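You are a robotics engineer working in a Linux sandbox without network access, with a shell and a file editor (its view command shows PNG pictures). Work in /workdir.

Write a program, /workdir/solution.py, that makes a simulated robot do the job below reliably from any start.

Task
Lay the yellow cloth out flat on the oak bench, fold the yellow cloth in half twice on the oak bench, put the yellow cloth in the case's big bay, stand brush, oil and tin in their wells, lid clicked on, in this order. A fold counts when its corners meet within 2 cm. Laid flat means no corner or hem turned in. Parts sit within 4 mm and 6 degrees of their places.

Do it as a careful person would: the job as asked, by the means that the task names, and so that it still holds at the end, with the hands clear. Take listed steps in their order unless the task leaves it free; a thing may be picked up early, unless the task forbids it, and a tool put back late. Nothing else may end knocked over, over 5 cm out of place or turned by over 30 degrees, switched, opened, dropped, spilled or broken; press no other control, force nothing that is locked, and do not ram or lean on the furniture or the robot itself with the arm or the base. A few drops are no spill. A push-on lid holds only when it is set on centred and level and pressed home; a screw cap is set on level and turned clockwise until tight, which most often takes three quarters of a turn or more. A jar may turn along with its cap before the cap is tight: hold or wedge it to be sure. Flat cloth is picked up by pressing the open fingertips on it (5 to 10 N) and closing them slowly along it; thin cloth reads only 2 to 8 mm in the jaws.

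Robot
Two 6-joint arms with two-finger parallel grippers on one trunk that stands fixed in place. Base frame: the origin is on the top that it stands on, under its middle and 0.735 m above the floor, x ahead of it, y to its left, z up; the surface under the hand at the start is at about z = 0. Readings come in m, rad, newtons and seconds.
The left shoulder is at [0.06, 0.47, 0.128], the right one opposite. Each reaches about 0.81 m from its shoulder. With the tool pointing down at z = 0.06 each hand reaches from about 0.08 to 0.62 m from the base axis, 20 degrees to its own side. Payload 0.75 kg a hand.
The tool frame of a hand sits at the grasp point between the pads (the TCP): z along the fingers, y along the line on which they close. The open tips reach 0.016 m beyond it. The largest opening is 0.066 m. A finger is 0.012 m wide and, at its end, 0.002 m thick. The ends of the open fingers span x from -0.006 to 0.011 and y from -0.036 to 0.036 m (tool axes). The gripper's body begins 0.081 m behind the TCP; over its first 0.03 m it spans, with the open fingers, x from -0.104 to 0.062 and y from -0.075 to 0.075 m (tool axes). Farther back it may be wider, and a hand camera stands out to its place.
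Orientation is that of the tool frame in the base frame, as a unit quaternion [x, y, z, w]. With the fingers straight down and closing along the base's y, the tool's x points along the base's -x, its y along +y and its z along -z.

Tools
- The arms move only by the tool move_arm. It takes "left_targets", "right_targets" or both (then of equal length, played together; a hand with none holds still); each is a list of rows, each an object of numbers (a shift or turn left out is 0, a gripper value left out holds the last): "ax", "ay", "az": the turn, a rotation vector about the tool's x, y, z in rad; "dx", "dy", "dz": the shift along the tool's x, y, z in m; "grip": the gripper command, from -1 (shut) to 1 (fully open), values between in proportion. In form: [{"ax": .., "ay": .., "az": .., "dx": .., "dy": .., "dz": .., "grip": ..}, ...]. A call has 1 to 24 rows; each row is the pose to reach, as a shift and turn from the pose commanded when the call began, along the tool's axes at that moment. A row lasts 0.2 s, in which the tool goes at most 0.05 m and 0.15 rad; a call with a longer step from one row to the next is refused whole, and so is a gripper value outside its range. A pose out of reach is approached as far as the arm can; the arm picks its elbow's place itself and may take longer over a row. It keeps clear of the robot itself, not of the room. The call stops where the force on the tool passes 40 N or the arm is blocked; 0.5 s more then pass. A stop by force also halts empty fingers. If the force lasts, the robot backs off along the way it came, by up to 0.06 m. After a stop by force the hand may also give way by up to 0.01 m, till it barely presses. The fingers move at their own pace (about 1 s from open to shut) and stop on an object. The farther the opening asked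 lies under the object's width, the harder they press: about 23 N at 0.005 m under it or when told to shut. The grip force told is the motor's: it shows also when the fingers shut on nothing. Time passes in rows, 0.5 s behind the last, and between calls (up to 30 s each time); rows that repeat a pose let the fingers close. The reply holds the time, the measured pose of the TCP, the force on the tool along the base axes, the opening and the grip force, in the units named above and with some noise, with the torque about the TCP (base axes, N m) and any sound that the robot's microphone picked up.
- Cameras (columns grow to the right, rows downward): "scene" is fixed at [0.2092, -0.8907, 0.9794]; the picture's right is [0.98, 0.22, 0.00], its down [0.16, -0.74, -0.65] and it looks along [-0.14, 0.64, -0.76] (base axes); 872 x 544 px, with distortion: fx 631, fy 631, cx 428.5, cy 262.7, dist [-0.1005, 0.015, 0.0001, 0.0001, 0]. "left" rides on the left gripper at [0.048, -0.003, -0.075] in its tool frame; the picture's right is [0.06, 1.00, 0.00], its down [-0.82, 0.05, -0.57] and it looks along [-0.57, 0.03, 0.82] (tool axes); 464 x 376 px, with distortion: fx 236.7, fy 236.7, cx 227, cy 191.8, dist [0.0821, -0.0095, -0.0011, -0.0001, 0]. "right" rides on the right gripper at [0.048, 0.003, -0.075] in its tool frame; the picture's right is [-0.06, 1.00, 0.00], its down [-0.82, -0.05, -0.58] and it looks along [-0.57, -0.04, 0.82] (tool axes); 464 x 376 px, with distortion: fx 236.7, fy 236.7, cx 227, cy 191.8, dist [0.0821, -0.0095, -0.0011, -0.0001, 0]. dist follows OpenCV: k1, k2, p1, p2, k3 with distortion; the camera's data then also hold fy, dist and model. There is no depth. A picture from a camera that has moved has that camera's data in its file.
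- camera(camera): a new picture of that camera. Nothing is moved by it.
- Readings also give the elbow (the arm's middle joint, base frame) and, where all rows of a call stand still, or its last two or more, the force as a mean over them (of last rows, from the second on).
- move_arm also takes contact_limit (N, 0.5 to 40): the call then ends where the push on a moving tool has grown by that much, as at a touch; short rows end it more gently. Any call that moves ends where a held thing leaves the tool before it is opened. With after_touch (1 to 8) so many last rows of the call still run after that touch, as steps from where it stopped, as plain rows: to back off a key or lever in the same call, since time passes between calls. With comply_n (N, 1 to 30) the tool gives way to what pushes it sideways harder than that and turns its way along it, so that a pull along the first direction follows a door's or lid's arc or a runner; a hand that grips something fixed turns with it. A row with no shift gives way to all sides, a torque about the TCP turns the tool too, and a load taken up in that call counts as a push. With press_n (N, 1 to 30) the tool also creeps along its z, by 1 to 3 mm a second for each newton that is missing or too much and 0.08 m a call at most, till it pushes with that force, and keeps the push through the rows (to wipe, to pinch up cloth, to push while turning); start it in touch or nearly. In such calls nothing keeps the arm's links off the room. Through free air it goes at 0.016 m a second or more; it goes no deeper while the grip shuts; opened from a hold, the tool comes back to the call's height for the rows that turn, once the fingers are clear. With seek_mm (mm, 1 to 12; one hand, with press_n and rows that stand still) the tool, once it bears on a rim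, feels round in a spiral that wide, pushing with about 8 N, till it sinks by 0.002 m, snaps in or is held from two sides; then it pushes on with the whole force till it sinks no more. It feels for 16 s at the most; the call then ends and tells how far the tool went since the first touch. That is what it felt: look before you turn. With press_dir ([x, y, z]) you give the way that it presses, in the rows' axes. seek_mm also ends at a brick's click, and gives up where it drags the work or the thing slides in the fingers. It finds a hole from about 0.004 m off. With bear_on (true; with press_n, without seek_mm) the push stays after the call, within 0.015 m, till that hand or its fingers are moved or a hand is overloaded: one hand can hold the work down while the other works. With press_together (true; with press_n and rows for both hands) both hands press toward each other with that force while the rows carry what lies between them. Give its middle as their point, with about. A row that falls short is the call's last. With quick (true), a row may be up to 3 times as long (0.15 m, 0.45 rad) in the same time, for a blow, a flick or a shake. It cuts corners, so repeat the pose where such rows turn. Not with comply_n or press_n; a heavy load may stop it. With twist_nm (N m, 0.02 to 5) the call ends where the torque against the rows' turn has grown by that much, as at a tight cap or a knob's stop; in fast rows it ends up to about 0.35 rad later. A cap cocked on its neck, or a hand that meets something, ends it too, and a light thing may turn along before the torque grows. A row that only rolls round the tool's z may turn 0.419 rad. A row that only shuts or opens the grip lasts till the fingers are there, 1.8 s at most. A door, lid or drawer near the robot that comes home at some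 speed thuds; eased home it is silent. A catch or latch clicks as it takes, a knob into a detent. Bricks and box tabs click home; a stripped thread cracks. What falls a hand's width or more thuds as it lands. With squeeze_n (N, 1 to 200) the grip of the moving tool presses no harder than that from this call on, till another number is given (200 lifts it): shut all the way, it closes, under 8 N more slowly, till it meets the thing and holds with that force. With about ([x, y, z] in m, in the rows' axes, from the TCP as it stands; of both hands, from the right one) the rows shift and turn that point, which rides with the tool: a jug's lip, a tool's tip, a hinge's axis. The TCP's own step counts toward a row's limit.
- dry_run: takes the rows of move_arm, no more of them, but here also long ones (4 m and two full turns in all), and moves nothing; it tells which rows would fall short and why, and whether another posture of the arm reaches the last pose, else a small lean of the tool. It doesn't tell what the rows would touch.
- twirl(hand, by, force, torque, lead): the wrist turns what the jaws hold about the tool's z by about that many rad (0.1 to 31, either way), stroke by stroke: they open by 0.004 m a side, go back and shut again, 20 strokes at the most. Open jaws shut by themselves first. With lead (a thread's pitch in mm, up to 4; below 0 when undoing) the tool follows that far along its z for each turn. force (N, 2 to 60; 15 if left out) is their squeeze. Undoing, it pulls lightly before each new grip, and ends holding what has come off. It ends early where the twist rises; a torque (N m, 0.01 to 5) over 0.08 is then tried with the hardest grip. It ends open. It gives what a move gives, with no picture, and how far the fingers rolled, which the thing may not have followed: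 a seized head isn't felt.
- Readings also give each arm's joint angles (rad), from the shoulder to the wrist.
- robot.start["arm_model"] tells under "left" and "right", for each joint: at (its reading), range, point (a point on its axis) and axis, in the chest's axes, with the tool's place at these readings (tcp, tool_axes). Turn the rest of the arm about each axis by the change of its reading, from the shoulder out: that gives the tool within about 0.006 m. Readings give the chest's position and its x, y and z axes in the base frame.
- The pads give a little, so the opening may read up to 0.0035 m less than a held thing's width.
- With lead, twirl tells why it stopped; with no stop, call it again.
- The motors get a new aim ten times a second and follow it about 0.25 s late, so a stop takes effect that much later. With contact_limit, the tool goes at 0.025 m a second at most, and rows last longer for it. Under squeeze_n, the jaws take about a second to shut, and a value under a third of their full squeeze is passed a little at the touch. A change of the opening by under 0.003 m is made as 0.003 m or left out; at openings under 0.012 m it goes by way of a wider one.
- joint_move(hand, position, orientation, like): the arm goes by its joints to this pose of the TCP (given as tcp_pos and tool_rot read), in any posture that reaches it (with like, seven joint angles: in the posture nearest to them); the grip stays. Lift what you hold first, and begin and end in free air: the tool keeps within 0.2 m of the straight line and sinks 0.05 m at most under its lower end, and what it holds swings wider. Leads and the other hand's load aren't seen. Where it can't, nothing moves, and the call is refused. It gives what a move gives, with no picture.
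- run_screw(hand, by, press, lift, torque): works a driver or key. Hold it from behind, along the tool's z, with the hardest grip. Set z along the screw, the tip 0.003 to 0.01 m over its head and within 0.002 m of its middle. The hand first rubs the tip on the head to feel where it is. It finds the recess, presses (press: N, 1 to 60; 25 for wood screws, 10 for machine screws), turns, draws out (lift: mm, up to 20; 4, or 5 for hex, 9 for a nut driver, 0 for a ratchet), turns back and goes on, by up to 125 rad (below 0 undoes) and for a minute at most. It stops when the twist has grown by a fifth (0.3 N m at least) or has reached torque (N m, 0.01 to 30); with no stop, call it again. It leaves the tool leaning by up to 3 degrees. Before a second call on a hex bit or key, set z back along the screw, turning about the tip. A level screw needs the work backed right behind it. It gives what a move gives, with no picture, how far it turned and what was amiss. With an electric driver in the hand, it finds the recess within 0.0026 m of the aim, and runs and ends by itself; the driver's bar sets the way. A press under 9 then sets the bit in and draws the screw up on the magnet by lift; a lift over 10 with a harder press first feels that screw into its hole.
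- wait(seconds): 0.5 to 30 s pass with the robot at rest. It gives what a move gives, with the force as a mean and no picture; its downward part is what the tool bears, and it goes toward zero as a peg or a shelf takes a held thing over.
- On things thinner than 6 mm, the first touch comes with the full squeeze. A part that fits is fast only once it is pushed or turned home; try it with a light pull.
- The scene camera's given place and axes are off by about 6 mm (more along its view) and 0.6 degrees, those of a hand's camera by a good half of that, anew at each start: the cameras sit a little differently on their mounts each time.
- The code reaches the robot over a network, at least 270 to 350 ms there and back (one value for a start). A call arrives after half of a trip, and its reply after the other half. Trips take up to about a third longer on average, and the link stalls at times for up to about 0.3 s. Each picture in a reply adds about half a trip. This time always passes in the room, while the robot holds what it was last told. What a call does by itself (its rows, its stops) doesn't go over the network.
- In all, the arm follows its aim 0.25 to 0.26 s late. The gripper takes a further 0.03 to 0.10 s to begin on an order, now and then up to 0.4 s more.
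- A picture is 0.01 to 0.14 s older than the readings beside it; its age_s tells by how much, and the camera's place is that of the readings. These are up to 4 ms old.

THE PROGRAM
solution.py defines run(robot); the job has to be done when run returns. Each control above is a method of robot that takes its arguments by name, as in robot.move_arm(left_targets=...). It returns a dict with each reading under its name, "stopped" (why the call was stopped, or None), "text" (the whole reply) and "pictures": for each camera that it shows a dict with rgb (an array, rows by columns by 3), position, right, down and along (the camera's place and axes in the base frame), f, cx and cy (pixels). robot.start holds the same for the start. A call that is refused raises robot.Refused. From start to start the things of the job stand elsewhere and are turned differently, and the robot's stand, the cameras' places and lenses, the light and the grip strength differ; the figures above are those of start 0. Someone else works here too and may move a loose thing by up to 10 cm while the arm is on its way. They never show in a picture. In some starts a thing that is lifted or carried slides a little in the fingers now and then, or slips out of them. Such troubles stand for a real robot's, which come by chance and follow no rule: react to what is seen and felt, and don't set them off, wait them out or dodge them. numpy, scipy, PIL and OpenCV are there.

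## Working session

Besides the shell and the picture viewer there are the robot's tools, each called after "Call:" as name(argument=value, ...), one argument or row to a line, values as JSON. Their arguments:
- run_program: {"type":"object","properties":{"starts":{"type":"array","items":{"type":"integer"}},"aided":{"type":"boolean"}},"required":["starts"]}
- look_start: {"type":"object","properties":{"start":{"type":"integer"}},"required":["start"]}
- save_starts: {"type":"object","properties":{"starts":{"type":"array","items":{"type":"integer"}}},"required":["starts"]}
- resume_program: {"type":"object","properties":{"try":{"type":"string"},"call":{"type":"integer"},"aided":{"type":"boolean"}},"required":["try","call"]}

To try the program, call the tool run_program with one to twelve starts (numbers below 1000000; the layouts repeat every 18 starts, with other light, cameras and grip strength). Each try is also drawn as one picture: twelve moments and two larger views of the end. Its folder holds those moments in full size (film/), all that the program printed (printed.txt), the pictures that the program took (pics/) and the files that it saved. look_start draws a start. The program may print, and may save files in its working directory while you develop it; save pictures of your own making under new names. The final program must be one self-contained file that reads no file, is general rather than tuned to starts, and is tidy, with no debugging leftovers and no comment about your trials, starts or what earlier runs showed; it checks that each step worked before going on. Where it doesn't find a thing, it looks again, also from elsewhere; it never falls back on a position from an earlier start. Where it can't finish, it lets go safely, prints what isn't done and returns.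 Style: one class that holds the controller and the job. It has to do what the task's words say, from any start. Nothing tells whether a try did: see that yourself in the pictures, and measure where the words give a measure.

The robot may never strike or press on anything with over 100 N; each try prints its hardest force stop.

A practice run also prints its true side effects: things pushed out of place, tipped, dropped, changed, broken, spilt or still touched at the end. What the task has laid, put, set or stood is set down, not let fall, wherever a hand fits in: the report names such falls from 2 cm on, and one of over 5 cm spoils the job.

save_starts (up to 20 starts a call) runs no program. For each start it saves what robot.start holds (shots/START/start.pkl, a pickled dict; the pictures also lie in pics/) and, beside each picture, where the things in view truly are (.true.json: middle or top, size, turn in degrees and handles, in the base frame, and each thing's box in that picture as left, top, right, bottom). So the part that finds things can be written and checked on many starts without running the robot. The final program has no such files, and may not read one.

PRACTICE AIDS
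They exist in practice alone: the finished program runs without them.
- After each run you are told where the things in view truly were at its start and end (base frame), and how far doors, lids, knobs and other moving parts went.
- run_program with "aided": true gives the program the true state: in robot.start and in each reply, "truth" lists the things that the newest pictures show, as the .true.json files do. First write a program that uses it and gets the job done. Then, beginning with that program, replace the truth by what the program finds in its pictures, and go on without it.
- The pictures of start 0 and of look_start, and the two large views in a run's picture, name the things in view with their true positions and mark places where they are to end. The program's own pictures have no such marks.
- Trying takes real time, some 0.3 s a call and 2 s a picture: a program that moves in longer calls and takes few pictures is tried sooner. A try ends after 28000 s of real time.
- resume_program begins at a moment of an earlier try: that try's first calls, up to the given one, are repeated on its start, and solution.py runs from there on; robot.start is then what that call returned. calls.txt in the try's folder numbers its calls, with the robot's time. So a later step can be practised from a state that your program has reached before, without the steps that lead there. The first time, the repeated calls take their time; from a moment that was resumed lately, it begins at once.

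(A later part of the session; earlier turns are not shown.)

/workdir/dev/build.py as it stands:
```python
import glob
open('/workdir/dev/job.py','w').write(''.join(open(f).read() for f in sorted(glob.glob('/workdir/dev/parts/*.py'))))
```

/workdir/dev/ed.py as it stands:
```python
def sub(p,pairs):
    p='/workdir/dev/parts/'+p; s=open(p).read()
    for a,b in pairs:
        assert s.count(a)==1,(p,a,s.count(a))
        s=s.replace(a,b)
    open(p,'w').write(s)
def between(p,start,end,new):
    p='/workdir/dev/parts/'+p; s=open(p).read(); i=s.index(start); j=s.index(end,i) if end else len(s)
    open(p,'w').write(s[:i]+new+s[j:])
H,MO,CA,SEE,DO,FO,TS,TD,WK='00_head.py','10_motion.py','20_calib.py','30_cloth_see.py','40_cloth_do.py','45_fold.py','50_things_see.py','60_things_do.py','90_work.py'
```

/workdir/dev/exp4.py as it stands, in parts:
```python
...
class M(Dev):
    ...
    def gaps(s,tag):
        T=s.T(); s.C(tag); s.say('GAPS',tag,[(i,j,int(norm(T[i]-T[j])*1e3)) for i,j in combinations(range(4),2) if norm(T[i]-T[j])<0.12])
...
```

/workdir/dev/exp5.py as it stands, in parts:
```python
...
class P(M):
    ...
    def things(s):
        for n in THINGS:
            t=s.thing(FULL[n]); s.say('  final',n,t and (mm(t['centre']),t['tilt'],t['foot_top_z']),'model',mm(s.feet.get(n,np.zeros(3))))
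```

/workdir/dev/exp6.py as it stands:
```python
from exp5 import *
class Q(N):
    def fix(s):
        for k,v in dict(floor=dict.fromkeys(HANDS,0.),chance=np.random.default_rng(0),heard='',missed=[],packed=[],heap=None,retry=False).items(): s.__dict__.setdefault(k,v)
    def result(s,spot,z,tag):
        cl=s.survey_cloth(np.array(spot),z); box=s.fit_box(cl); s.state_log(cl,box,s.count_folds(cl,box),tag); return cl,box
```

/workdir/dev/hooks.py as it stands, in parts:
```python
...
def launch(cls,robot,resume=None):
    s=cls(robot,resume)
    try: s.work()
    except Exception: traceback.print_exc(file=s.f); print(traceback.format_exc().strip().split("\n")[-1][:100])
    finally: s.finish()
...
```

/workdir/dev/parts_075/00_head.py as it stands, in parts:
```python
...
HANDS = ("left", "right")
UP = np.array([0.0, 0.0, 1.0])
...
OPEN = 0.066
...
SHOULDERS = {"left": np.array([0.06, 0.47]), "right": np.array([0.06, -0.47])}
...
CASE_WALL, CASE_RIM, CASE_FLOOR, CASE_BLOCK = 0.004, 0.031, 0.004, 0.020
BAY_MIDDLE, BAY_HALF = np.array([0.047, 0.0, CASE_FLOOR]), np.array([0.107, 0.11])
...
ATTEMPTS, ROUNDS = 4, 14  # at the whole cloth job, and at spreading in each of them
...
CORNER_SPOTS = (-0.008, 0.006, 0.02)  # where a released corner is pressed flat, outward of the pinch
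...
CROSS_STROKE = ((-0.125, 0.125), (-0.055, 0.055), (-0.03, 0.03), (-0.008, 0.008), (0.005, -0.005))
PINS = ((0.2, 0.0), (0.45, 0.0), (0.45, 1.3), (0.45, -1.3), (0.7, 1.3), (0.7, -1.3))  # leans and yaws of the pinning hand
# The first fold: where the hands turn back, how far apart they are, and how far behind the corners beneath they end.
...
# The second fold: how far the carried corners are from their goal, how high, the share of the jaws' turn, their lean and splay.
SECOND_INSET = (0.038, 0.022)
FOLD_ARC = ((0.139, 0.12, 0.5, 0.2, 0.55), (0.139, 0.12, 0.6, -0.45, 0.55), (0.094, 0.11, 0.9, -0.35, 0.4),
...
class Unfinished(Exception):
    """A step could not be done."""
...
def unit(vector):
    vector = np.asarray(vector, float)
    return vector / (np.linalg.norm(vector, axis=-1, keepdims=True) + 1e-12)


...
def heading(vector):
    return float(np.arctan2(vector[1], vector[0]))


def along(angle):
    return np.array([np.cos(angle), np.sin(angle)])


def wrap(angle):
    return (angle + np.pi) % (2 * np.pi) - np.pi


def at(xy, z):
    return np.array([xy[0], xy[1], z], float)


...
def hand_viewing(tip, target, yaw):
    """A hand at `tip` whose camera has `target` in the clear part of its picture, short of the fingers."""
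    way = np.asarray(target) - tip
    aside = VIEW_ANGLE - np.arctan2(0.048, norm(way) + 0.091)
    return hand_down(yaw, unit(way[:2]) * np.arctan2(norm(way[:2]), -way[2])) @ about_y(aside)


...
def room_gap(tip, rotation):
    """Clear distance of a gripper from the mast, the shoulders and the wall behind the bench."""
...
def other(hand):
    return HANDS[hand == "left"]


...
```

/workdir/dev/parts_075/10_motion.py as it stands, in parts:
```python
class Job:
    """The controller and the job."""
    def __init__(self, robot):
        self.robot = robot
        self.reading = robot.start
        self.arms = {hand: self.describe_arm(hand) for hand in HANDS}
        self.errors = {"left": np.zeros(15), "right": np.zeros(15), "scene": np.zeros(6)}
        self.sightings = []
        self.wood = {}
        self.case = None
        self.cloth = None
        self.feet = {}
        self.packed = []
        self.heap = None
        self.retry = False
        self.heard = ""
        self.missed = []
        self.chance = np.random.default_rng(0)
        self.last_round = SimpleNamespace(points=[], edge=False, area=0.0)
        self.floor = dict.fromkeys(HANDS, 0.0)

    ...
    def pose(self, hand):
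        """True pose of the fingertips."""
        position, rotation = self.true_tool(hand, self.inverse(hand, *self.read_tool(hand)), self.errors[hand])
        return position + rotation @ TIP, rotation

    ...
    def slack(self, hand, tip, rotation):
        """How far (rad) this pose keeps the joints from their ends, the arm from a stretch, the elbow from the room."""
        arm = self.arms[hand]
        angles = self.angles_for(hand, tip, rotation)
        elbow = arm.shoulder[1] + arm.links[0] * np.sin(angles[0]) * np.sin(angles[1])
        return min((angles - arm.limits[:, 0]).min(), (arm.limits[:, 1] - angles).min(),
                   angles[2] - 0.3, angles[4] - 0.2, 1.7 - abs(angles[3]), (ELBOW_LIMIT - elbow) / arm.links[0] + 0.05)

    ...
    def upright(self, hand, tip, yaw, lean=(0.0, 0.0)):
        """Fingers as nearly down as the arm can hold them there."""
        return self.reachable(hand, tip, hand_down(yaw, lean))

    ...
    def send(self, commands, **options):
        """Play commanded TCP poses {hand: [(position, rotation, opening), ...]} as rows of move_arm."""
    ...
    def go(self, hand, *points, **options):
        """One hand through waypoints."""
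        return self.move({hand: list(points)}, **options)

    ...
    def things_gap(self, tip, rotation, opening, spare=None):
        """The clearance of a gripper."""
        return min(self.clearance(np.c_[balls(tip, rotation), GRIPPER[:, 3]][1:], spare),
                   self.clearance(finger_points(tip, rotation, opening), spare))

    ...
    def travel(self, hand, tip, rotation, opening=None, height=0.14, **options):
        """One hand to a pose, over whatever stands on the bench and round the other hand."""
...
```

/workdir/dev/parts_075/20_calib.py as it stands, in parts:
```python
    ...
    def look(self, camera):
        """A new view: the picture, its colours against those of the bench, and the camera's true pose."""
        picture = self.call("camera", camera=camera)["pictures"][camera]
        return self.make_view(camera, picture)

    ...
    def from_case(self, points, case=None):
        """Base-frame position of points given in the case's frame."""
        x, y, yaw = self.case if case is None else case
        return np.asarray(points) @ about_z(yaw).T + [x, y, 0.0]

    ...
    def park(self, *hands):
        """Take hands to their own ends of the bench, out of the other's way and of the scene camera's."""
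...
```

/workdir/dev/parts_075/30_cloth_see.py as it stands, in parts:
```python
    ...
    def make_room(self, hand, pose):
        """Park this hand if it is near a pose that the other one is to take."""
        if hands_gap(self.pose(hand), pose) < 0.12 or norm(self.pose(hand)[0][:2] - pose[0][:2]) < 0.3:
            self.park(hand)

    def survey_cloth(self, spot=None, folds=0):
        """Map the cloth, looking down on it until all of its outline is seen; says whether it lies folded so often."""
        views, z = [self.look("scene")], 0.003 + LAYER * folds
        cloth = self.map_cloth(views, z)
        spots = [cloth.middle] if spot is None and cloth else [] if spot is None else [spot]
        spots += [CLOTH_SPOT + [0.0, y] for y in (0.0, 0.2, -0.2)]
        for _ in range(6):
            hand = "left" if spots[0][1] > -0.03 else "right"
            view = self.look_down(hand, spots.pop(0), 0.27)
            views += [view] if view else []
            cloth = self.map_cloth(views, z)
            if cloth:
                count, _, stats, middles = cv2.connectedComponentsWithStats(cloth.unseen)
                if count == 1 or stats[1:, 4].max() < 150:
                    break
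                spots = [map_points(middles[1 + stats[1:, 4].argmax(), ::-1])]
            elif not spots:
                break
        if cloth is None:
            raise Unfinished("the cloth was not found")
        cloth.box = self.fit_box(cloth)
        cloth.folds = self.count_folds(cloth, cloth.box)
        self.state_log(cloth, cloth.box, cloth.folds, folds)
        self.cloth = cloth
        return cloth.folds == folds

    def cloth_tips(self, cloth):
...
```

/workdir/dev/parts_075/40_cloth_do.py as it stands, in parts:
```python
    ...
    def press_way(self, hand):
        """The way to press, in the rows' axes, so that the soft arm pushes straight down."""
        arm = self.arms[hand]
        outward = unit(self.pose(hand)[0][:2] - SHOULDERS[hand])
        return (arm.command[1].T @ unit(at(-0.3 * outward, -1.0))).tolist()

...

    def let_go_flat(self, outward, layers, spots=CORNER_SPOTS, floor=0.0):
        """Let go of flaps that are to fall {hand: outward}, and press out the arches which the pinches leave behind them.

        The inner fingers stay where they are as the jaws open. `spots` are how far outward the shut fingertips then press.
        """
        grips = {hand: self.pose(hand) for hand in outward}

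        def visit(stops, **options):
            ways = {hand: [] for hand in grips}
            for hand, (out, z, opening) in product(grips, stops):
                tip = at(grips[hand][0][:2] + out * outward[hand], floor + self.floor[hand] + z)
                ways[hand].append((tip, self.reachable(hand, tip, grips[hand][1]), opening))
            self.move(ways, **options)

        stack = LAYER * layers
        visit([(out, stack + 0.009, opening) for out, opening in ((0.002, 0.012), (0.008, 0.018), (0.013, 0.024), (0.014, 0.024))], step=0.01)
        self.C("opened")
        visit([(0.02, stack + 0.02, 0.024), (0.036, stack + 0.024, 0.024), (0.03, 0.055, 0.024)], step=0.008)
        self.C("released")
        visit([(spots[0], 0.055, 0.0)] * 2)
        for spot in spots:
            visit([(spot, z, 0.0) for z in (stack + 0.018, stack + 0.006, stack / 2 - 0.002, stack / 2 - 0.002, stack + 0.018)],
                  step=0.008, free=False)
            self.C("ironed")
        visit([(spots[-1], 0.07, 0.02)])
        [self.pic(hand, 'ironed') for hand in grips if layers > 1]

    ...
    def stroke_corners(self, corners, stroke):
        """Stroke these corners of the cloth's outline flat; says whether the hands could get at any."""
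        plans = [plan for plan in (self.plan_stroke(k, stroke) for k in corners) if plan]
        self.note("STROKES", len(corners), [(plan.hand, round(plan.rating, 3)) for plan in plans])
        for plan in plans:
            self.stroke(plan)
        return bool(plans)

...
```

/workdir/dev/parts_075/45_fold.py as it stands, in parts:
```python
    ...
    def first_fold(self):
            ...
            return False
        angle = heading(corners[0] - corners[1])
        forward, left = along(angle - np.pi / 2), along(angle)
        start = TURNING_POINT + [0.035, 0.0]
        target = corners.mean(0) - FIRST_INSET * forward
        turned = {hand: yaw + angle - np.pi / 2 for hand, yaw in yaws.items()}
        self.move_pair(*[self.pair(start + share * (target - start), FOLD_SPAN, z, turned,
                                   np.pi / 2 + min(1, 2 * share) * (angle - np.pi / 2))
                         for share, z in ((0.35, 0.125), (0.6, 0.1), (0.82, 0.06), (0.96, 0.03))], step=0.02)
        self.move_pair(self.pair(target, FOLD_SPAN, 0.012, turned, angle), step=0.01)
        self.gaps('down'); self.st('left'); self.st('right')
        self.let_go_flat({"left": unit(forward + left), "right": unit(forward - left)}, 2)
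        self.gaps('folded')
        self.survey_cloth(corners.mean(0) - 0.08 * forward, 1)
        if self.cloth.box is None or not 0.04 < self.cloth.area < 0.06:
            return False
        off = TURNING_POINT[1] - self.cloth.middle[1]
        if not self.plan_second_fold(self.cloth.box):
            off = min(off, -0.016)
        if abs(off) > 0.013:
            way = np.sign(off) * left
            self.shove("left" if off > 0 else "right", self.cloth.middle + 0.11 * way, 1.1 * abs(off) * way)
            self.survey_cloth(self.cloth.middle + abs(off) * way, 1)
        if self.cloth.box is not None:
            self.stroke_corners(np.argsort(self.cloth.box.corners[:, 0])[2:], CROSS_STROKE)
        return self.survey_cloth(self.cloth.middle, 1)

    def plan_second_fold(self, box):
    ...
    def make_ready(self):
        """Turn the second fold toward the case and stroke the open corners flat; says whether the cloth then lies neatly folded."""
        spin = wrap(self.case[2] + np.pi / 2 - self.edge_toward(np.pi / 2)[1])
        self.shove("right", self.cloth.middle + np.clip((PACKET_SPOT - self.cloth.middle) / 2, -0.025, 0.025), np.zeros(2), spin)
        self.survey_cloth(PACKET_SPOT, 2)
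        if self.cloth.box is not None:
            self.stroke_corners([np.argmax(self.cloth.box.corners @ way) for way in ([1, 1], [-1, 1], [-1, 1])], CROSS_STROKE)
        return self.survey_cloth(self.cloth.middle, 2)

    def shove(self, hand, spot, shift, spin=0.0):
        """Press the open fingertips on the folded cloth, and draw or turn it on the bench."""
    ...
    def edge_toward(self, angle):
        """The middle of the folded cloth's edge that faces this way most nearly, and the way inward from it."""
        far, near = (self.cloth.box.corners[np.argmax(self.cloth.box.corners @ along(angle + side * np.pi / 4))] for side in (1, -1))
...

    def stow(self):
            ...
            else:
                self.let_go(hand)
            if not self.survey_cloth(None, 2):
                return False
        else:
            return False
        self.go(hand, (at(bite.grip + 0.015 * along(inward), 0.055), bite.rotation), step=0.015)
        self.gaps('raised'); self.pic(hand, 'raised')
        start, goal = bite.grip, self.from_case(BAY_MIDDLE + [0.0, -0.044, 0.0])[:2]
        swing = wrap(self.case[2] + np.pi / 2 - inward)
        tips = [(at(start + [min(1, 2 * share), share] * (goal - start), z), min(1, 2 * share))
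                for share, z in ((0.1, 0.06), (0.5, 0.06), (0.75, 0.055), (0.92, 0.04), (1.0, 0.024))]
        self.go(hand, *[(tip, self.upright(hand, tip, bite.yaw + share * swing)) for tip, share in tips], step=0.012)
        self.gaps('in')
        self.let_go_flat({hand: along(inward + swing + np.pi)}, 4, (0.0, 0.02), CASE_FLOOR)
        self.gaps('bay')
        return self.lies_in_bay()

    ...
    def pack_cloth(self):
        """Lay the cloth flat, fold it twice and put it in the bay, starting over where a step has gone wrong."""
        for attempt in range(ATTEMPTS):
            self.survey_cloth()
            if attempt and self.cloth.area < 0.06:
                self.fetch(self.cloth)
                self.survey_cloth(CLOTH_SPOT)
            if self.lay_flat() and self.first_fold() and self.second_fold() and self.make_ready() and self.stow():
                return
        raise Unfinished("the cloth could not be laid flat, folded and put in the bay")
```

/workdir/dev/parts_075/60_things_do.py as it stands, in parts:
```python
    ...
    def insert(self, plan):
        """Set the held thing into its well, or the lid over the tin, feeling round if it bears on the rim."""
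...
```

```bash
cd /workdir/dev; cat > /tmp/x.py <<'E'
from ed import *
sub(H,[("SECOND_INSET = (0.038, 0.022)","SECOND_INSET = (0.031, 0.022)"),
("PINS = (","SMOOTH_ROLL = 0.035  # jaws that smooth the cloth lean by this much, so that the pinning finger bears harder\nPINS = (")])
sub(MO,[("        self.retry = False\n","        self.retry = self.last_attempt = False\n")])
sub(SEE,[('''        """Map the cloth, looking down on it until all of its outline is seen; says whether it lies folded so often."""''',
'''        """Map the cloth, looking down on it until all of its outline is seen; says whether it lies folded so often.

        At the last attempt, folds that are only roughly right will do.
        """'''),
("        return cloth.folds == folds\n",
"        roughly = folds > 0 and cloth.box is not None and 0.075 < cloth.area * 2**folds < 0.135\n        return cloth.folds == folds or (roughly and self.last_attempt)\n")])
sub(DO,[('''    def let_go_flat(self''','''    def smooth(self, hand, pin, yaw, way, z, first, last):
        """Press the fingertips down and open the jaws, so that one finger pins the cloth while the other draws it out that way.

        They come down from height `z`, with the pinning one at `pin`, and open from `first` to `last`.
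        """
        tip = at(pin + first / 2 * way, z)
        rotation = self.upright(hand, tip, yaw, SMOOTH_ROLL * way)
        if first:
            self.go(hand, (at(tip, self.pose(hand)[0][2]), rotation, first), (tip + 0.012 * UP, rotation, first), step=0.015)
        self.go(hand, (tip, rotation), step=0.008)
        position, axes = self.arms[hand].command
        openings = np.r_[[first] * 4, np.linspace(max(first + 0.006, 0.012), last, int((last - first) / 0.006)), last, last]
        self.send({hand: [(position + at((opening - first) / 2 * way, 0.0), axes, opening) for opening in openings]},
                  press_n=5, press_dir=self.press_way(hand))
        self.st(hand, 'smoothed')
        self.go(hand, *[(at(self.pose(hand)[0], z + rise), rotation) for rise in (0.015, 0.03)], step=0.015)

    def let_go_flat(self'''),
('''    def let_go_flat(self, outward, layers, spots=CORNER_SPOTS, floor=0.0):''','''    def let_go_flat(self, outward, layers, spots=CORNER_SPOTS, floor=0.0, drawn=False):'''),
('''        visit([(out, stack + 0.009, opening) for out, opening in ((0.002, 0.012), (0.008, 0.018), (0.013, 0.024), (0.014, 0.024))], step=0.01)
''','''        if drawn:
            for hand, (tip, rotation) in grips.items():
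                way = unit(rotation[:2, 1]) * np.sign(rotation[:2, 1] @ outward[hand])
                self.smooth(hand, tip[:2], heading(-rotation[:, 0]), way, stack + 0.005, 0.0, 0.03)
        else:
            visit([(out, stack + 0.009, opening) for out, opening in ((0.002, 0.012), (0.008, 0.018), (0.013, 0.024), (0.014, 0.024))], step=0.01)
''')])
sub(FO,[('''for share, z in ((0.35, 0.125), (0.6, 0.1), (0.82, 0.06), (0.96, 0.03))], step=0.02)''','''for share, z in ((0.35, 0.125), (0.6, 0.1), (0.82, 0.06), (0.96, 0.033), (1.01, 0.022))], step=0.02)'''),
('''"right": unit(forward - left)}, 2)''','''"right": unit(forward - left)}, 2, drawn=True)'''),
('''        self.survey_cloth(corners.mean(0) - 0.08 * forward, 1)
        if self.cloth.box is None or not 0.04 < self.cloth.area < 0.06:
            return False
''','''        if not self.survey_cloth(corners.mean(0) - 0.08 * forward, 1):
            return False
'''),
('''        if abs(off) > 0.013:
            way = np.sign(off) * left
            self.shove("left" if off > 0 else "right", self.cloth.middle + 0.11 * way, 1.1 * abs(off) * way)
            self.survey_cloth(self.cloth.middle + abs(off) * way, 1)
        if self.cloth.box is not None:
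            self.stroke_corners(np.argsort(self.cloth.box.corners[:, 0])[2:], CROSS_STROKE)
        return self.survey_cloth(self.cloth.middle, 1)
''','''        if abs(off) < 0.015:
            return True
        way = np.sign(off) * left
        self.shove("left" if off > 0 else "right", self.cloth.middle + 0.11 * way, 1.1 * abs(off) * way)
        return self.survey_cloth(self.cloth.middle + abs(off) * way, 1)
'''),
('''        spin = wrap(self.case[2] + np.pi / 2 - self.edge_toward(np.pi / 2)[1])
''','''        corner = self.cloth.box.corners[np.argmax(self.cloth.box.corners @ [1, -1])]
        self.smooth_toward(corner, unit(corner - self.cloth.middle), (0.11, 0.06))
        spin = wrap(self.case[2] + np.pi / 2 - self.edge_toward(np.pi / 2)[1])
'''),
('''for way in ([1, 1], [-1, 1], [-1, 1])], CROSS_STROKE)
        return self.survey_cloth(self.cloth.middle, 2)
''','''for way in ([-1, 1],)], CROSS_STROKE)
            self.corner_pics()
        return self.survey_cloth(self.cloth.middle, 2)

    def smooth_toward(self, corner, way, distances, floor=0.0):
        """Smooth the folded cloth out toward its open corners, pinning it at these distances from them."""
        hand, waist = "right", heading(corner - SHOULDERS["right"])
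        yaw = min((waist + wrap(heading(way) + side * np.pi / 2 - waist) for side in (1, -1)), key=lambda yaw: abs(yaw - waist))
        above = at(corner - distances[0] * way, floor + 0.05)
        self.park(other(hand))
        self.travel(hand, above, self.upright(hand, above, yaw), 0.012, height=0.07)
        for distance in distances:
            self.smooth(hand, corner - distance * way, yaw, way, floor + 0.013, 0.012, 0.064)
            self.gaps('smooth')
'''),
("BAY_MIDDLE + [0.0, -0.044, 0.0]","BAY_MIDDLE + [0.0, -0.058, 0.0]"),
('''4, (0.0, 0.02), CASE_FLOOR)
        self.gaps('bay')
''','''4, (0.0, 0.012), CASE_FLOOR)
        self.gaps('bay')
        self.smooth_toward(self.from_case(BAY_MIDDLE + [-0.077, 0.077, 0.0])[:2], along(self.case[2] + 0.75 * np.pi),
                           (0.175, 0.125, 0.075), CASE_FLOOR)
'''),
('''            self.survey_cloth()
            if attempt and''','''            self.last_attempt = attempt == ATTEMPTS - 1
            self.survey_cloth()
            if attempt and'''),
])
E
PYTHONPATH=. python3 /tmp/x.py; python3 build.py
cat > exp10.py <<'E'
from exp6 import *
J.ATTEMPTS=1
class L(Q,P):
    tt=P.tt; until=640; end=1250
    def survey_cloth(s,spot=None,folds=0):
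        if not folds and s.reading['clock']>s.until: raise Unfinished('time')
        return M.survey_cloth(s,spot,folds)
    def corner_pics(s):
        T=s.T()[:,:2]; c=T.mean(0); way=unit(c-s.cloth.middle)
        for back,z,tag in ((0.0,0.1,'top'),(0.09,0.06,'oblique')):
            tip=at(c+back*way,z); best=None
            for d in (0,.5,-.5,np.pi):
                R=hand_viewing(tip,at(c-0.02*way,0),heading(-way)+d)
                if s.slack('left',tip,R)>.05 and room_gap(tip,R)>.015 and s.things_gap(tip,R,OPEN)>.01: best=R; break
            if best is not None: s.make_room('right',(tip,best)); s.travel('left',tip,best,OPEN,height=.08); s.pic('left',tag)
    def lies_in_bay(s):
        s.say('IN BAY',Job.lies_in_bay(s)); s.pic('scene'); return True
    def pack_cloth(s):
        try: Job.pack_cloth(s)
        except Unfinished as e:
            s.say('UNFINISHED',e); s.park(*HANDS)
    def pack(s,name):
        if s.reading['clock']>s.end: raise Unfinished('time')
        s.say('PACK',name); Job.pack(s,name)
    def lab(s):
        Job.work(s); s.look('scene'); s.things(); s.gaps('end')
E
cat > ../solution.py <<'E'
import sys; sys.path.insert(0,'/workdir/dev')
from exp10 import *
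class Exp(L):
    def work(s): s.lab()
def run(robot): launch(Exp,robot)
E
sed -i 's/^steps=.*/steps=iter([(None,None,0),(None,FAR,3),(None,FAR,2),(None,FAR,1),(None,NEAR,0),(0,NEAR,1),(1,B(.18,.336,-.07,.24),-1),(1,ST,-1),(2,PK,-1),(2,P2,-1),(2,P2,-1)]+[(2,P2,-1)]*9)/' t12.py
time python3 t12.py 13; grep -v "pic \|GAPS\|CLOTH" ../tmp/log.txt | tail -42 | cut -c1-170
```

```text
[141 t=126 rt=9] sighted right [0. 0.]
[143 t=132 rt=9] closed right [ 0.4185 -0.0987  0.0065] off [-13.7  15.6  -1.7] F [-0.1, 0.5, -1.1] open 0.002 0.1
[144 t=133 rt=9] pinch right [ 0.44  -0.122] yaw 0.79 tilt 0.0 True 0.002
[152 t=149 rt=10]  left [0.3052 0.1751 0.0091] off [-1.8  1.1 -2.9] F [-0.3, 0.4, 0.7] open 0.002 0.0
[152 t=149 rt=10]  right [ 0.3063 -0.1038  0.01  ] off [-0.7  0.2 -2. ] F [-0.1, 0.5, -1.1] open 0.002 0.1
[154 t=153 rt=10] smoothed left [0.3169 0.1834 0.0106] off [11.6  8.3  1.6] F [-0.3, 0.4, 0.7] open 0.03 0.0
[157 t=158 rt=10] smoothed right [ 0.3177 -0.1117  0.011 ] off [11.4 -7.9  2. ] F [-0.1, 0.5, -1.1] open 0.03 0.1
[170 t=107 rt=10] STATE seen 1 made 1 area 0.0484 open 0.3 ([1000, 1000, 1000, 1000], 0, [0, 0, 0, 0], [0.0, 0.0, 0.0, 0.0])
[174 t=119 rt=10] shoved right [ 0.2584 -0.0464  0.0089] off [  0.4 -21.6  -3.1] F [-0.1, 0.5, -1.1] open 0.06 0.1
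[175 t=122 rt=10] shoved right [ 0.2584 -0.0685  0.0089] off [  0.4 -43.7  -3.1] F [-0.1, 0.5, -1.1] open 0.06 0.1
[180 t=108 rt=11] STATE seen 1 made 1 area 0.0487 open 0.3 ([1000, 1000, 1000, 1000], 0, [0, 0, 0, 0], [0.0, 0.0, 0.0, 0.0])
[180 t=108 rt=11] PLAN [(-0.79, 0.0, -0.79), (0.79, 0.6, 0.79)]
[181 t=110 rt=11] sighted left [0. 0.]
[183 t=117 rt=11] closed left [0.3076 0.1682 0.0081] off [-17.8 -19.2  -1.2] F [-0.3, 0.4, 0.7] open 0.002 0.0
[184 t=118 rt=11] pinch left [0.336 0.198] yaw -0.79 tilt 0.0 True 0.002
[187 t=126 rt=12] sighted right [0. 0.]
[189 t=133 rt=12] closed right [0.2051 0.174  0.0048] off [ 17.3 -16.2  -4.5] F [-0.1, 0.5, -1.1] open 0.002 0.1
[190 t=134 rt=12] pinch right [0.18  0.198] yaw 0.79 tilt 0.6 True 0.002
[198 t=145 rt=12] shift [-0.025 -0.025] 0.0 0.0
[203 t=151 rt=12]  left [ 0.3142 -0.0832  0.0177] off [ 0.2 -0.2  0.7] F [-0.3, 0.4, 0.7] open 0.002 0.0
[203 t=151 rt=12]  right [ 0.1955 -0.0842  0.0089] off [-0.3 -1.2 -8.1] F [-0.1, 0.5, -1.1] open 0.002 0.1
[211 t=109 rt=13] STATE seen 2 made 2 area 0.025 open 0.3 ([1000, 1000, 1000, 1000], 0, [0, 0, 0, 0], [0.0, 0.0, 0.0, 0.0])
[215 t=118 rt=13] smoothed right [ 0.2832 -0.0587  0.0126] off [ 18.6 -18.3  -0.4] F [-0.1, 0.5, -1.1] open 0.064 0.1
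[219 t=126 rt=13] smoothed right [ 0.319  -0.0926  0.012 ] off [ 19.1 -16.8  -1. ] F [-0.1, 0.5, -1.1] open 0.064 0.1
[223 t=136 rt=13] shoved right [ 0.2739 -0.0241  0.0091] off [ 1.9 -4.2 -2.9] F [-0.1, 0.5, -1.1] open 0.06 0.1
[224 t=140 rt=13] shoved right [ 0.2779 -0.0227  0.0091] off [ 5.8 -2.8 -2.9] F [-0.1, 0.5, -1.1] open 0.06 0.1
[230 t=111 rt=14] STATE seen 2 made 2 area 0.025 open 0.3 ([1000, 1000, 1000, 1000], 0, [0, 0, 0, 0], [0.0, 0.0, 0.0, 0.0])
[230 t=111 rt=14] STROKES 1 [('left', np.float64(0.026))]
[238 t=131 rt=14] stroked, wanted [0.1857 0.0873 0.0048] left [0.1863 0.0864 0.0131] off [-59.4  59.1  -1.7] F [-0.3, 0.4, 0.7] open 0.028 0.0
[249 t=103 rt=15] STATE seen 2 made 2 area 0.025 open 0.3 ([1000, 1000, 1000, 1000], 0, [0, 0, 0, 0], [0.0, 0.0, 0.0, 0.0])
[253 t=112 rt=15] sighted right [0. 0.]
[255 t=119 rt=15] closed right [ 0.2794 -0.0459  0.0109] off [ 0.4 25.1 -1.3] F [-0.1, 0.5, -1.1] open 0.002 0.1
[256 t=120 rt=15] pinch right [ 0.279 -0.085] yaw -0.0 tilt 0.0 True 0.002
[271 t=150 rt=15] smoothed right [ 0.3005 -0.3117  0.0165] off [-18.5  18.6  -0.5] F [-0.1, 0.5, -1.1] open 0.064 0.1
[275 t=158 rt=15] smoothed right [ 0.2683 -0.2744  0.0173] off [-15.5  20.3   0.3] F [-0.1, 0.5, -1.1] open 0.064 0.1
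[279 t=165 rt=15] smoothed right [ 0.2328 -0.2385  0.0172] off [-16.   20.5   0.2] F [-0.1, 0.5, -1.1] open 0.064 0.1
[282 t=168 rt=15] IN BAY False
[285 t=171 rt=15]   final tin ([-5, 255, 13], 0, [0.0, 0.025]) model [300, 450, 0]
[285 t=171 rt=15]   final lid ([277, 457, 6], 0, [0.0, 0.012]) model [350, 450, 0]
[285 t=171 rt=15]   final oil ([240, 317, 40], 0, [0.0, 0.08]) model [400, 450, 0]
[285 t=171 rt=15]   final brush ([412, 261, 32], 0, [0.0, 0.064]) model [450, 450, 0]
[285 t=171 rt=15] END
real	0m16.632s
user	0m14.582s
sys	0m0.994s
```

```bash
cd /workdir/dev; cat > /tmp/x.py <<'E'
from ed import *
sub(DO,[("for rise in (0.015, 0.03)], step=0.015)","for rise in (0.015, 0.032 if first else 0.016)], step=0.015)")])
E
PYTHONPATH=. python3 /tmp/x.py; python3 build.py; python3 t12.py 7 && tail -1 ../tmp/log.txt; grep -c Traceback ../tmp/log.txt; python3 t13.py "[7]" 2>&1 | tail -3
```

```text
[285 t=175 rt=15] END
0
7 3 [423 t=559 rt=3] END
[7 t=8 rt=1] TIGHT travel grasp 0.768 0.027 0.02
```

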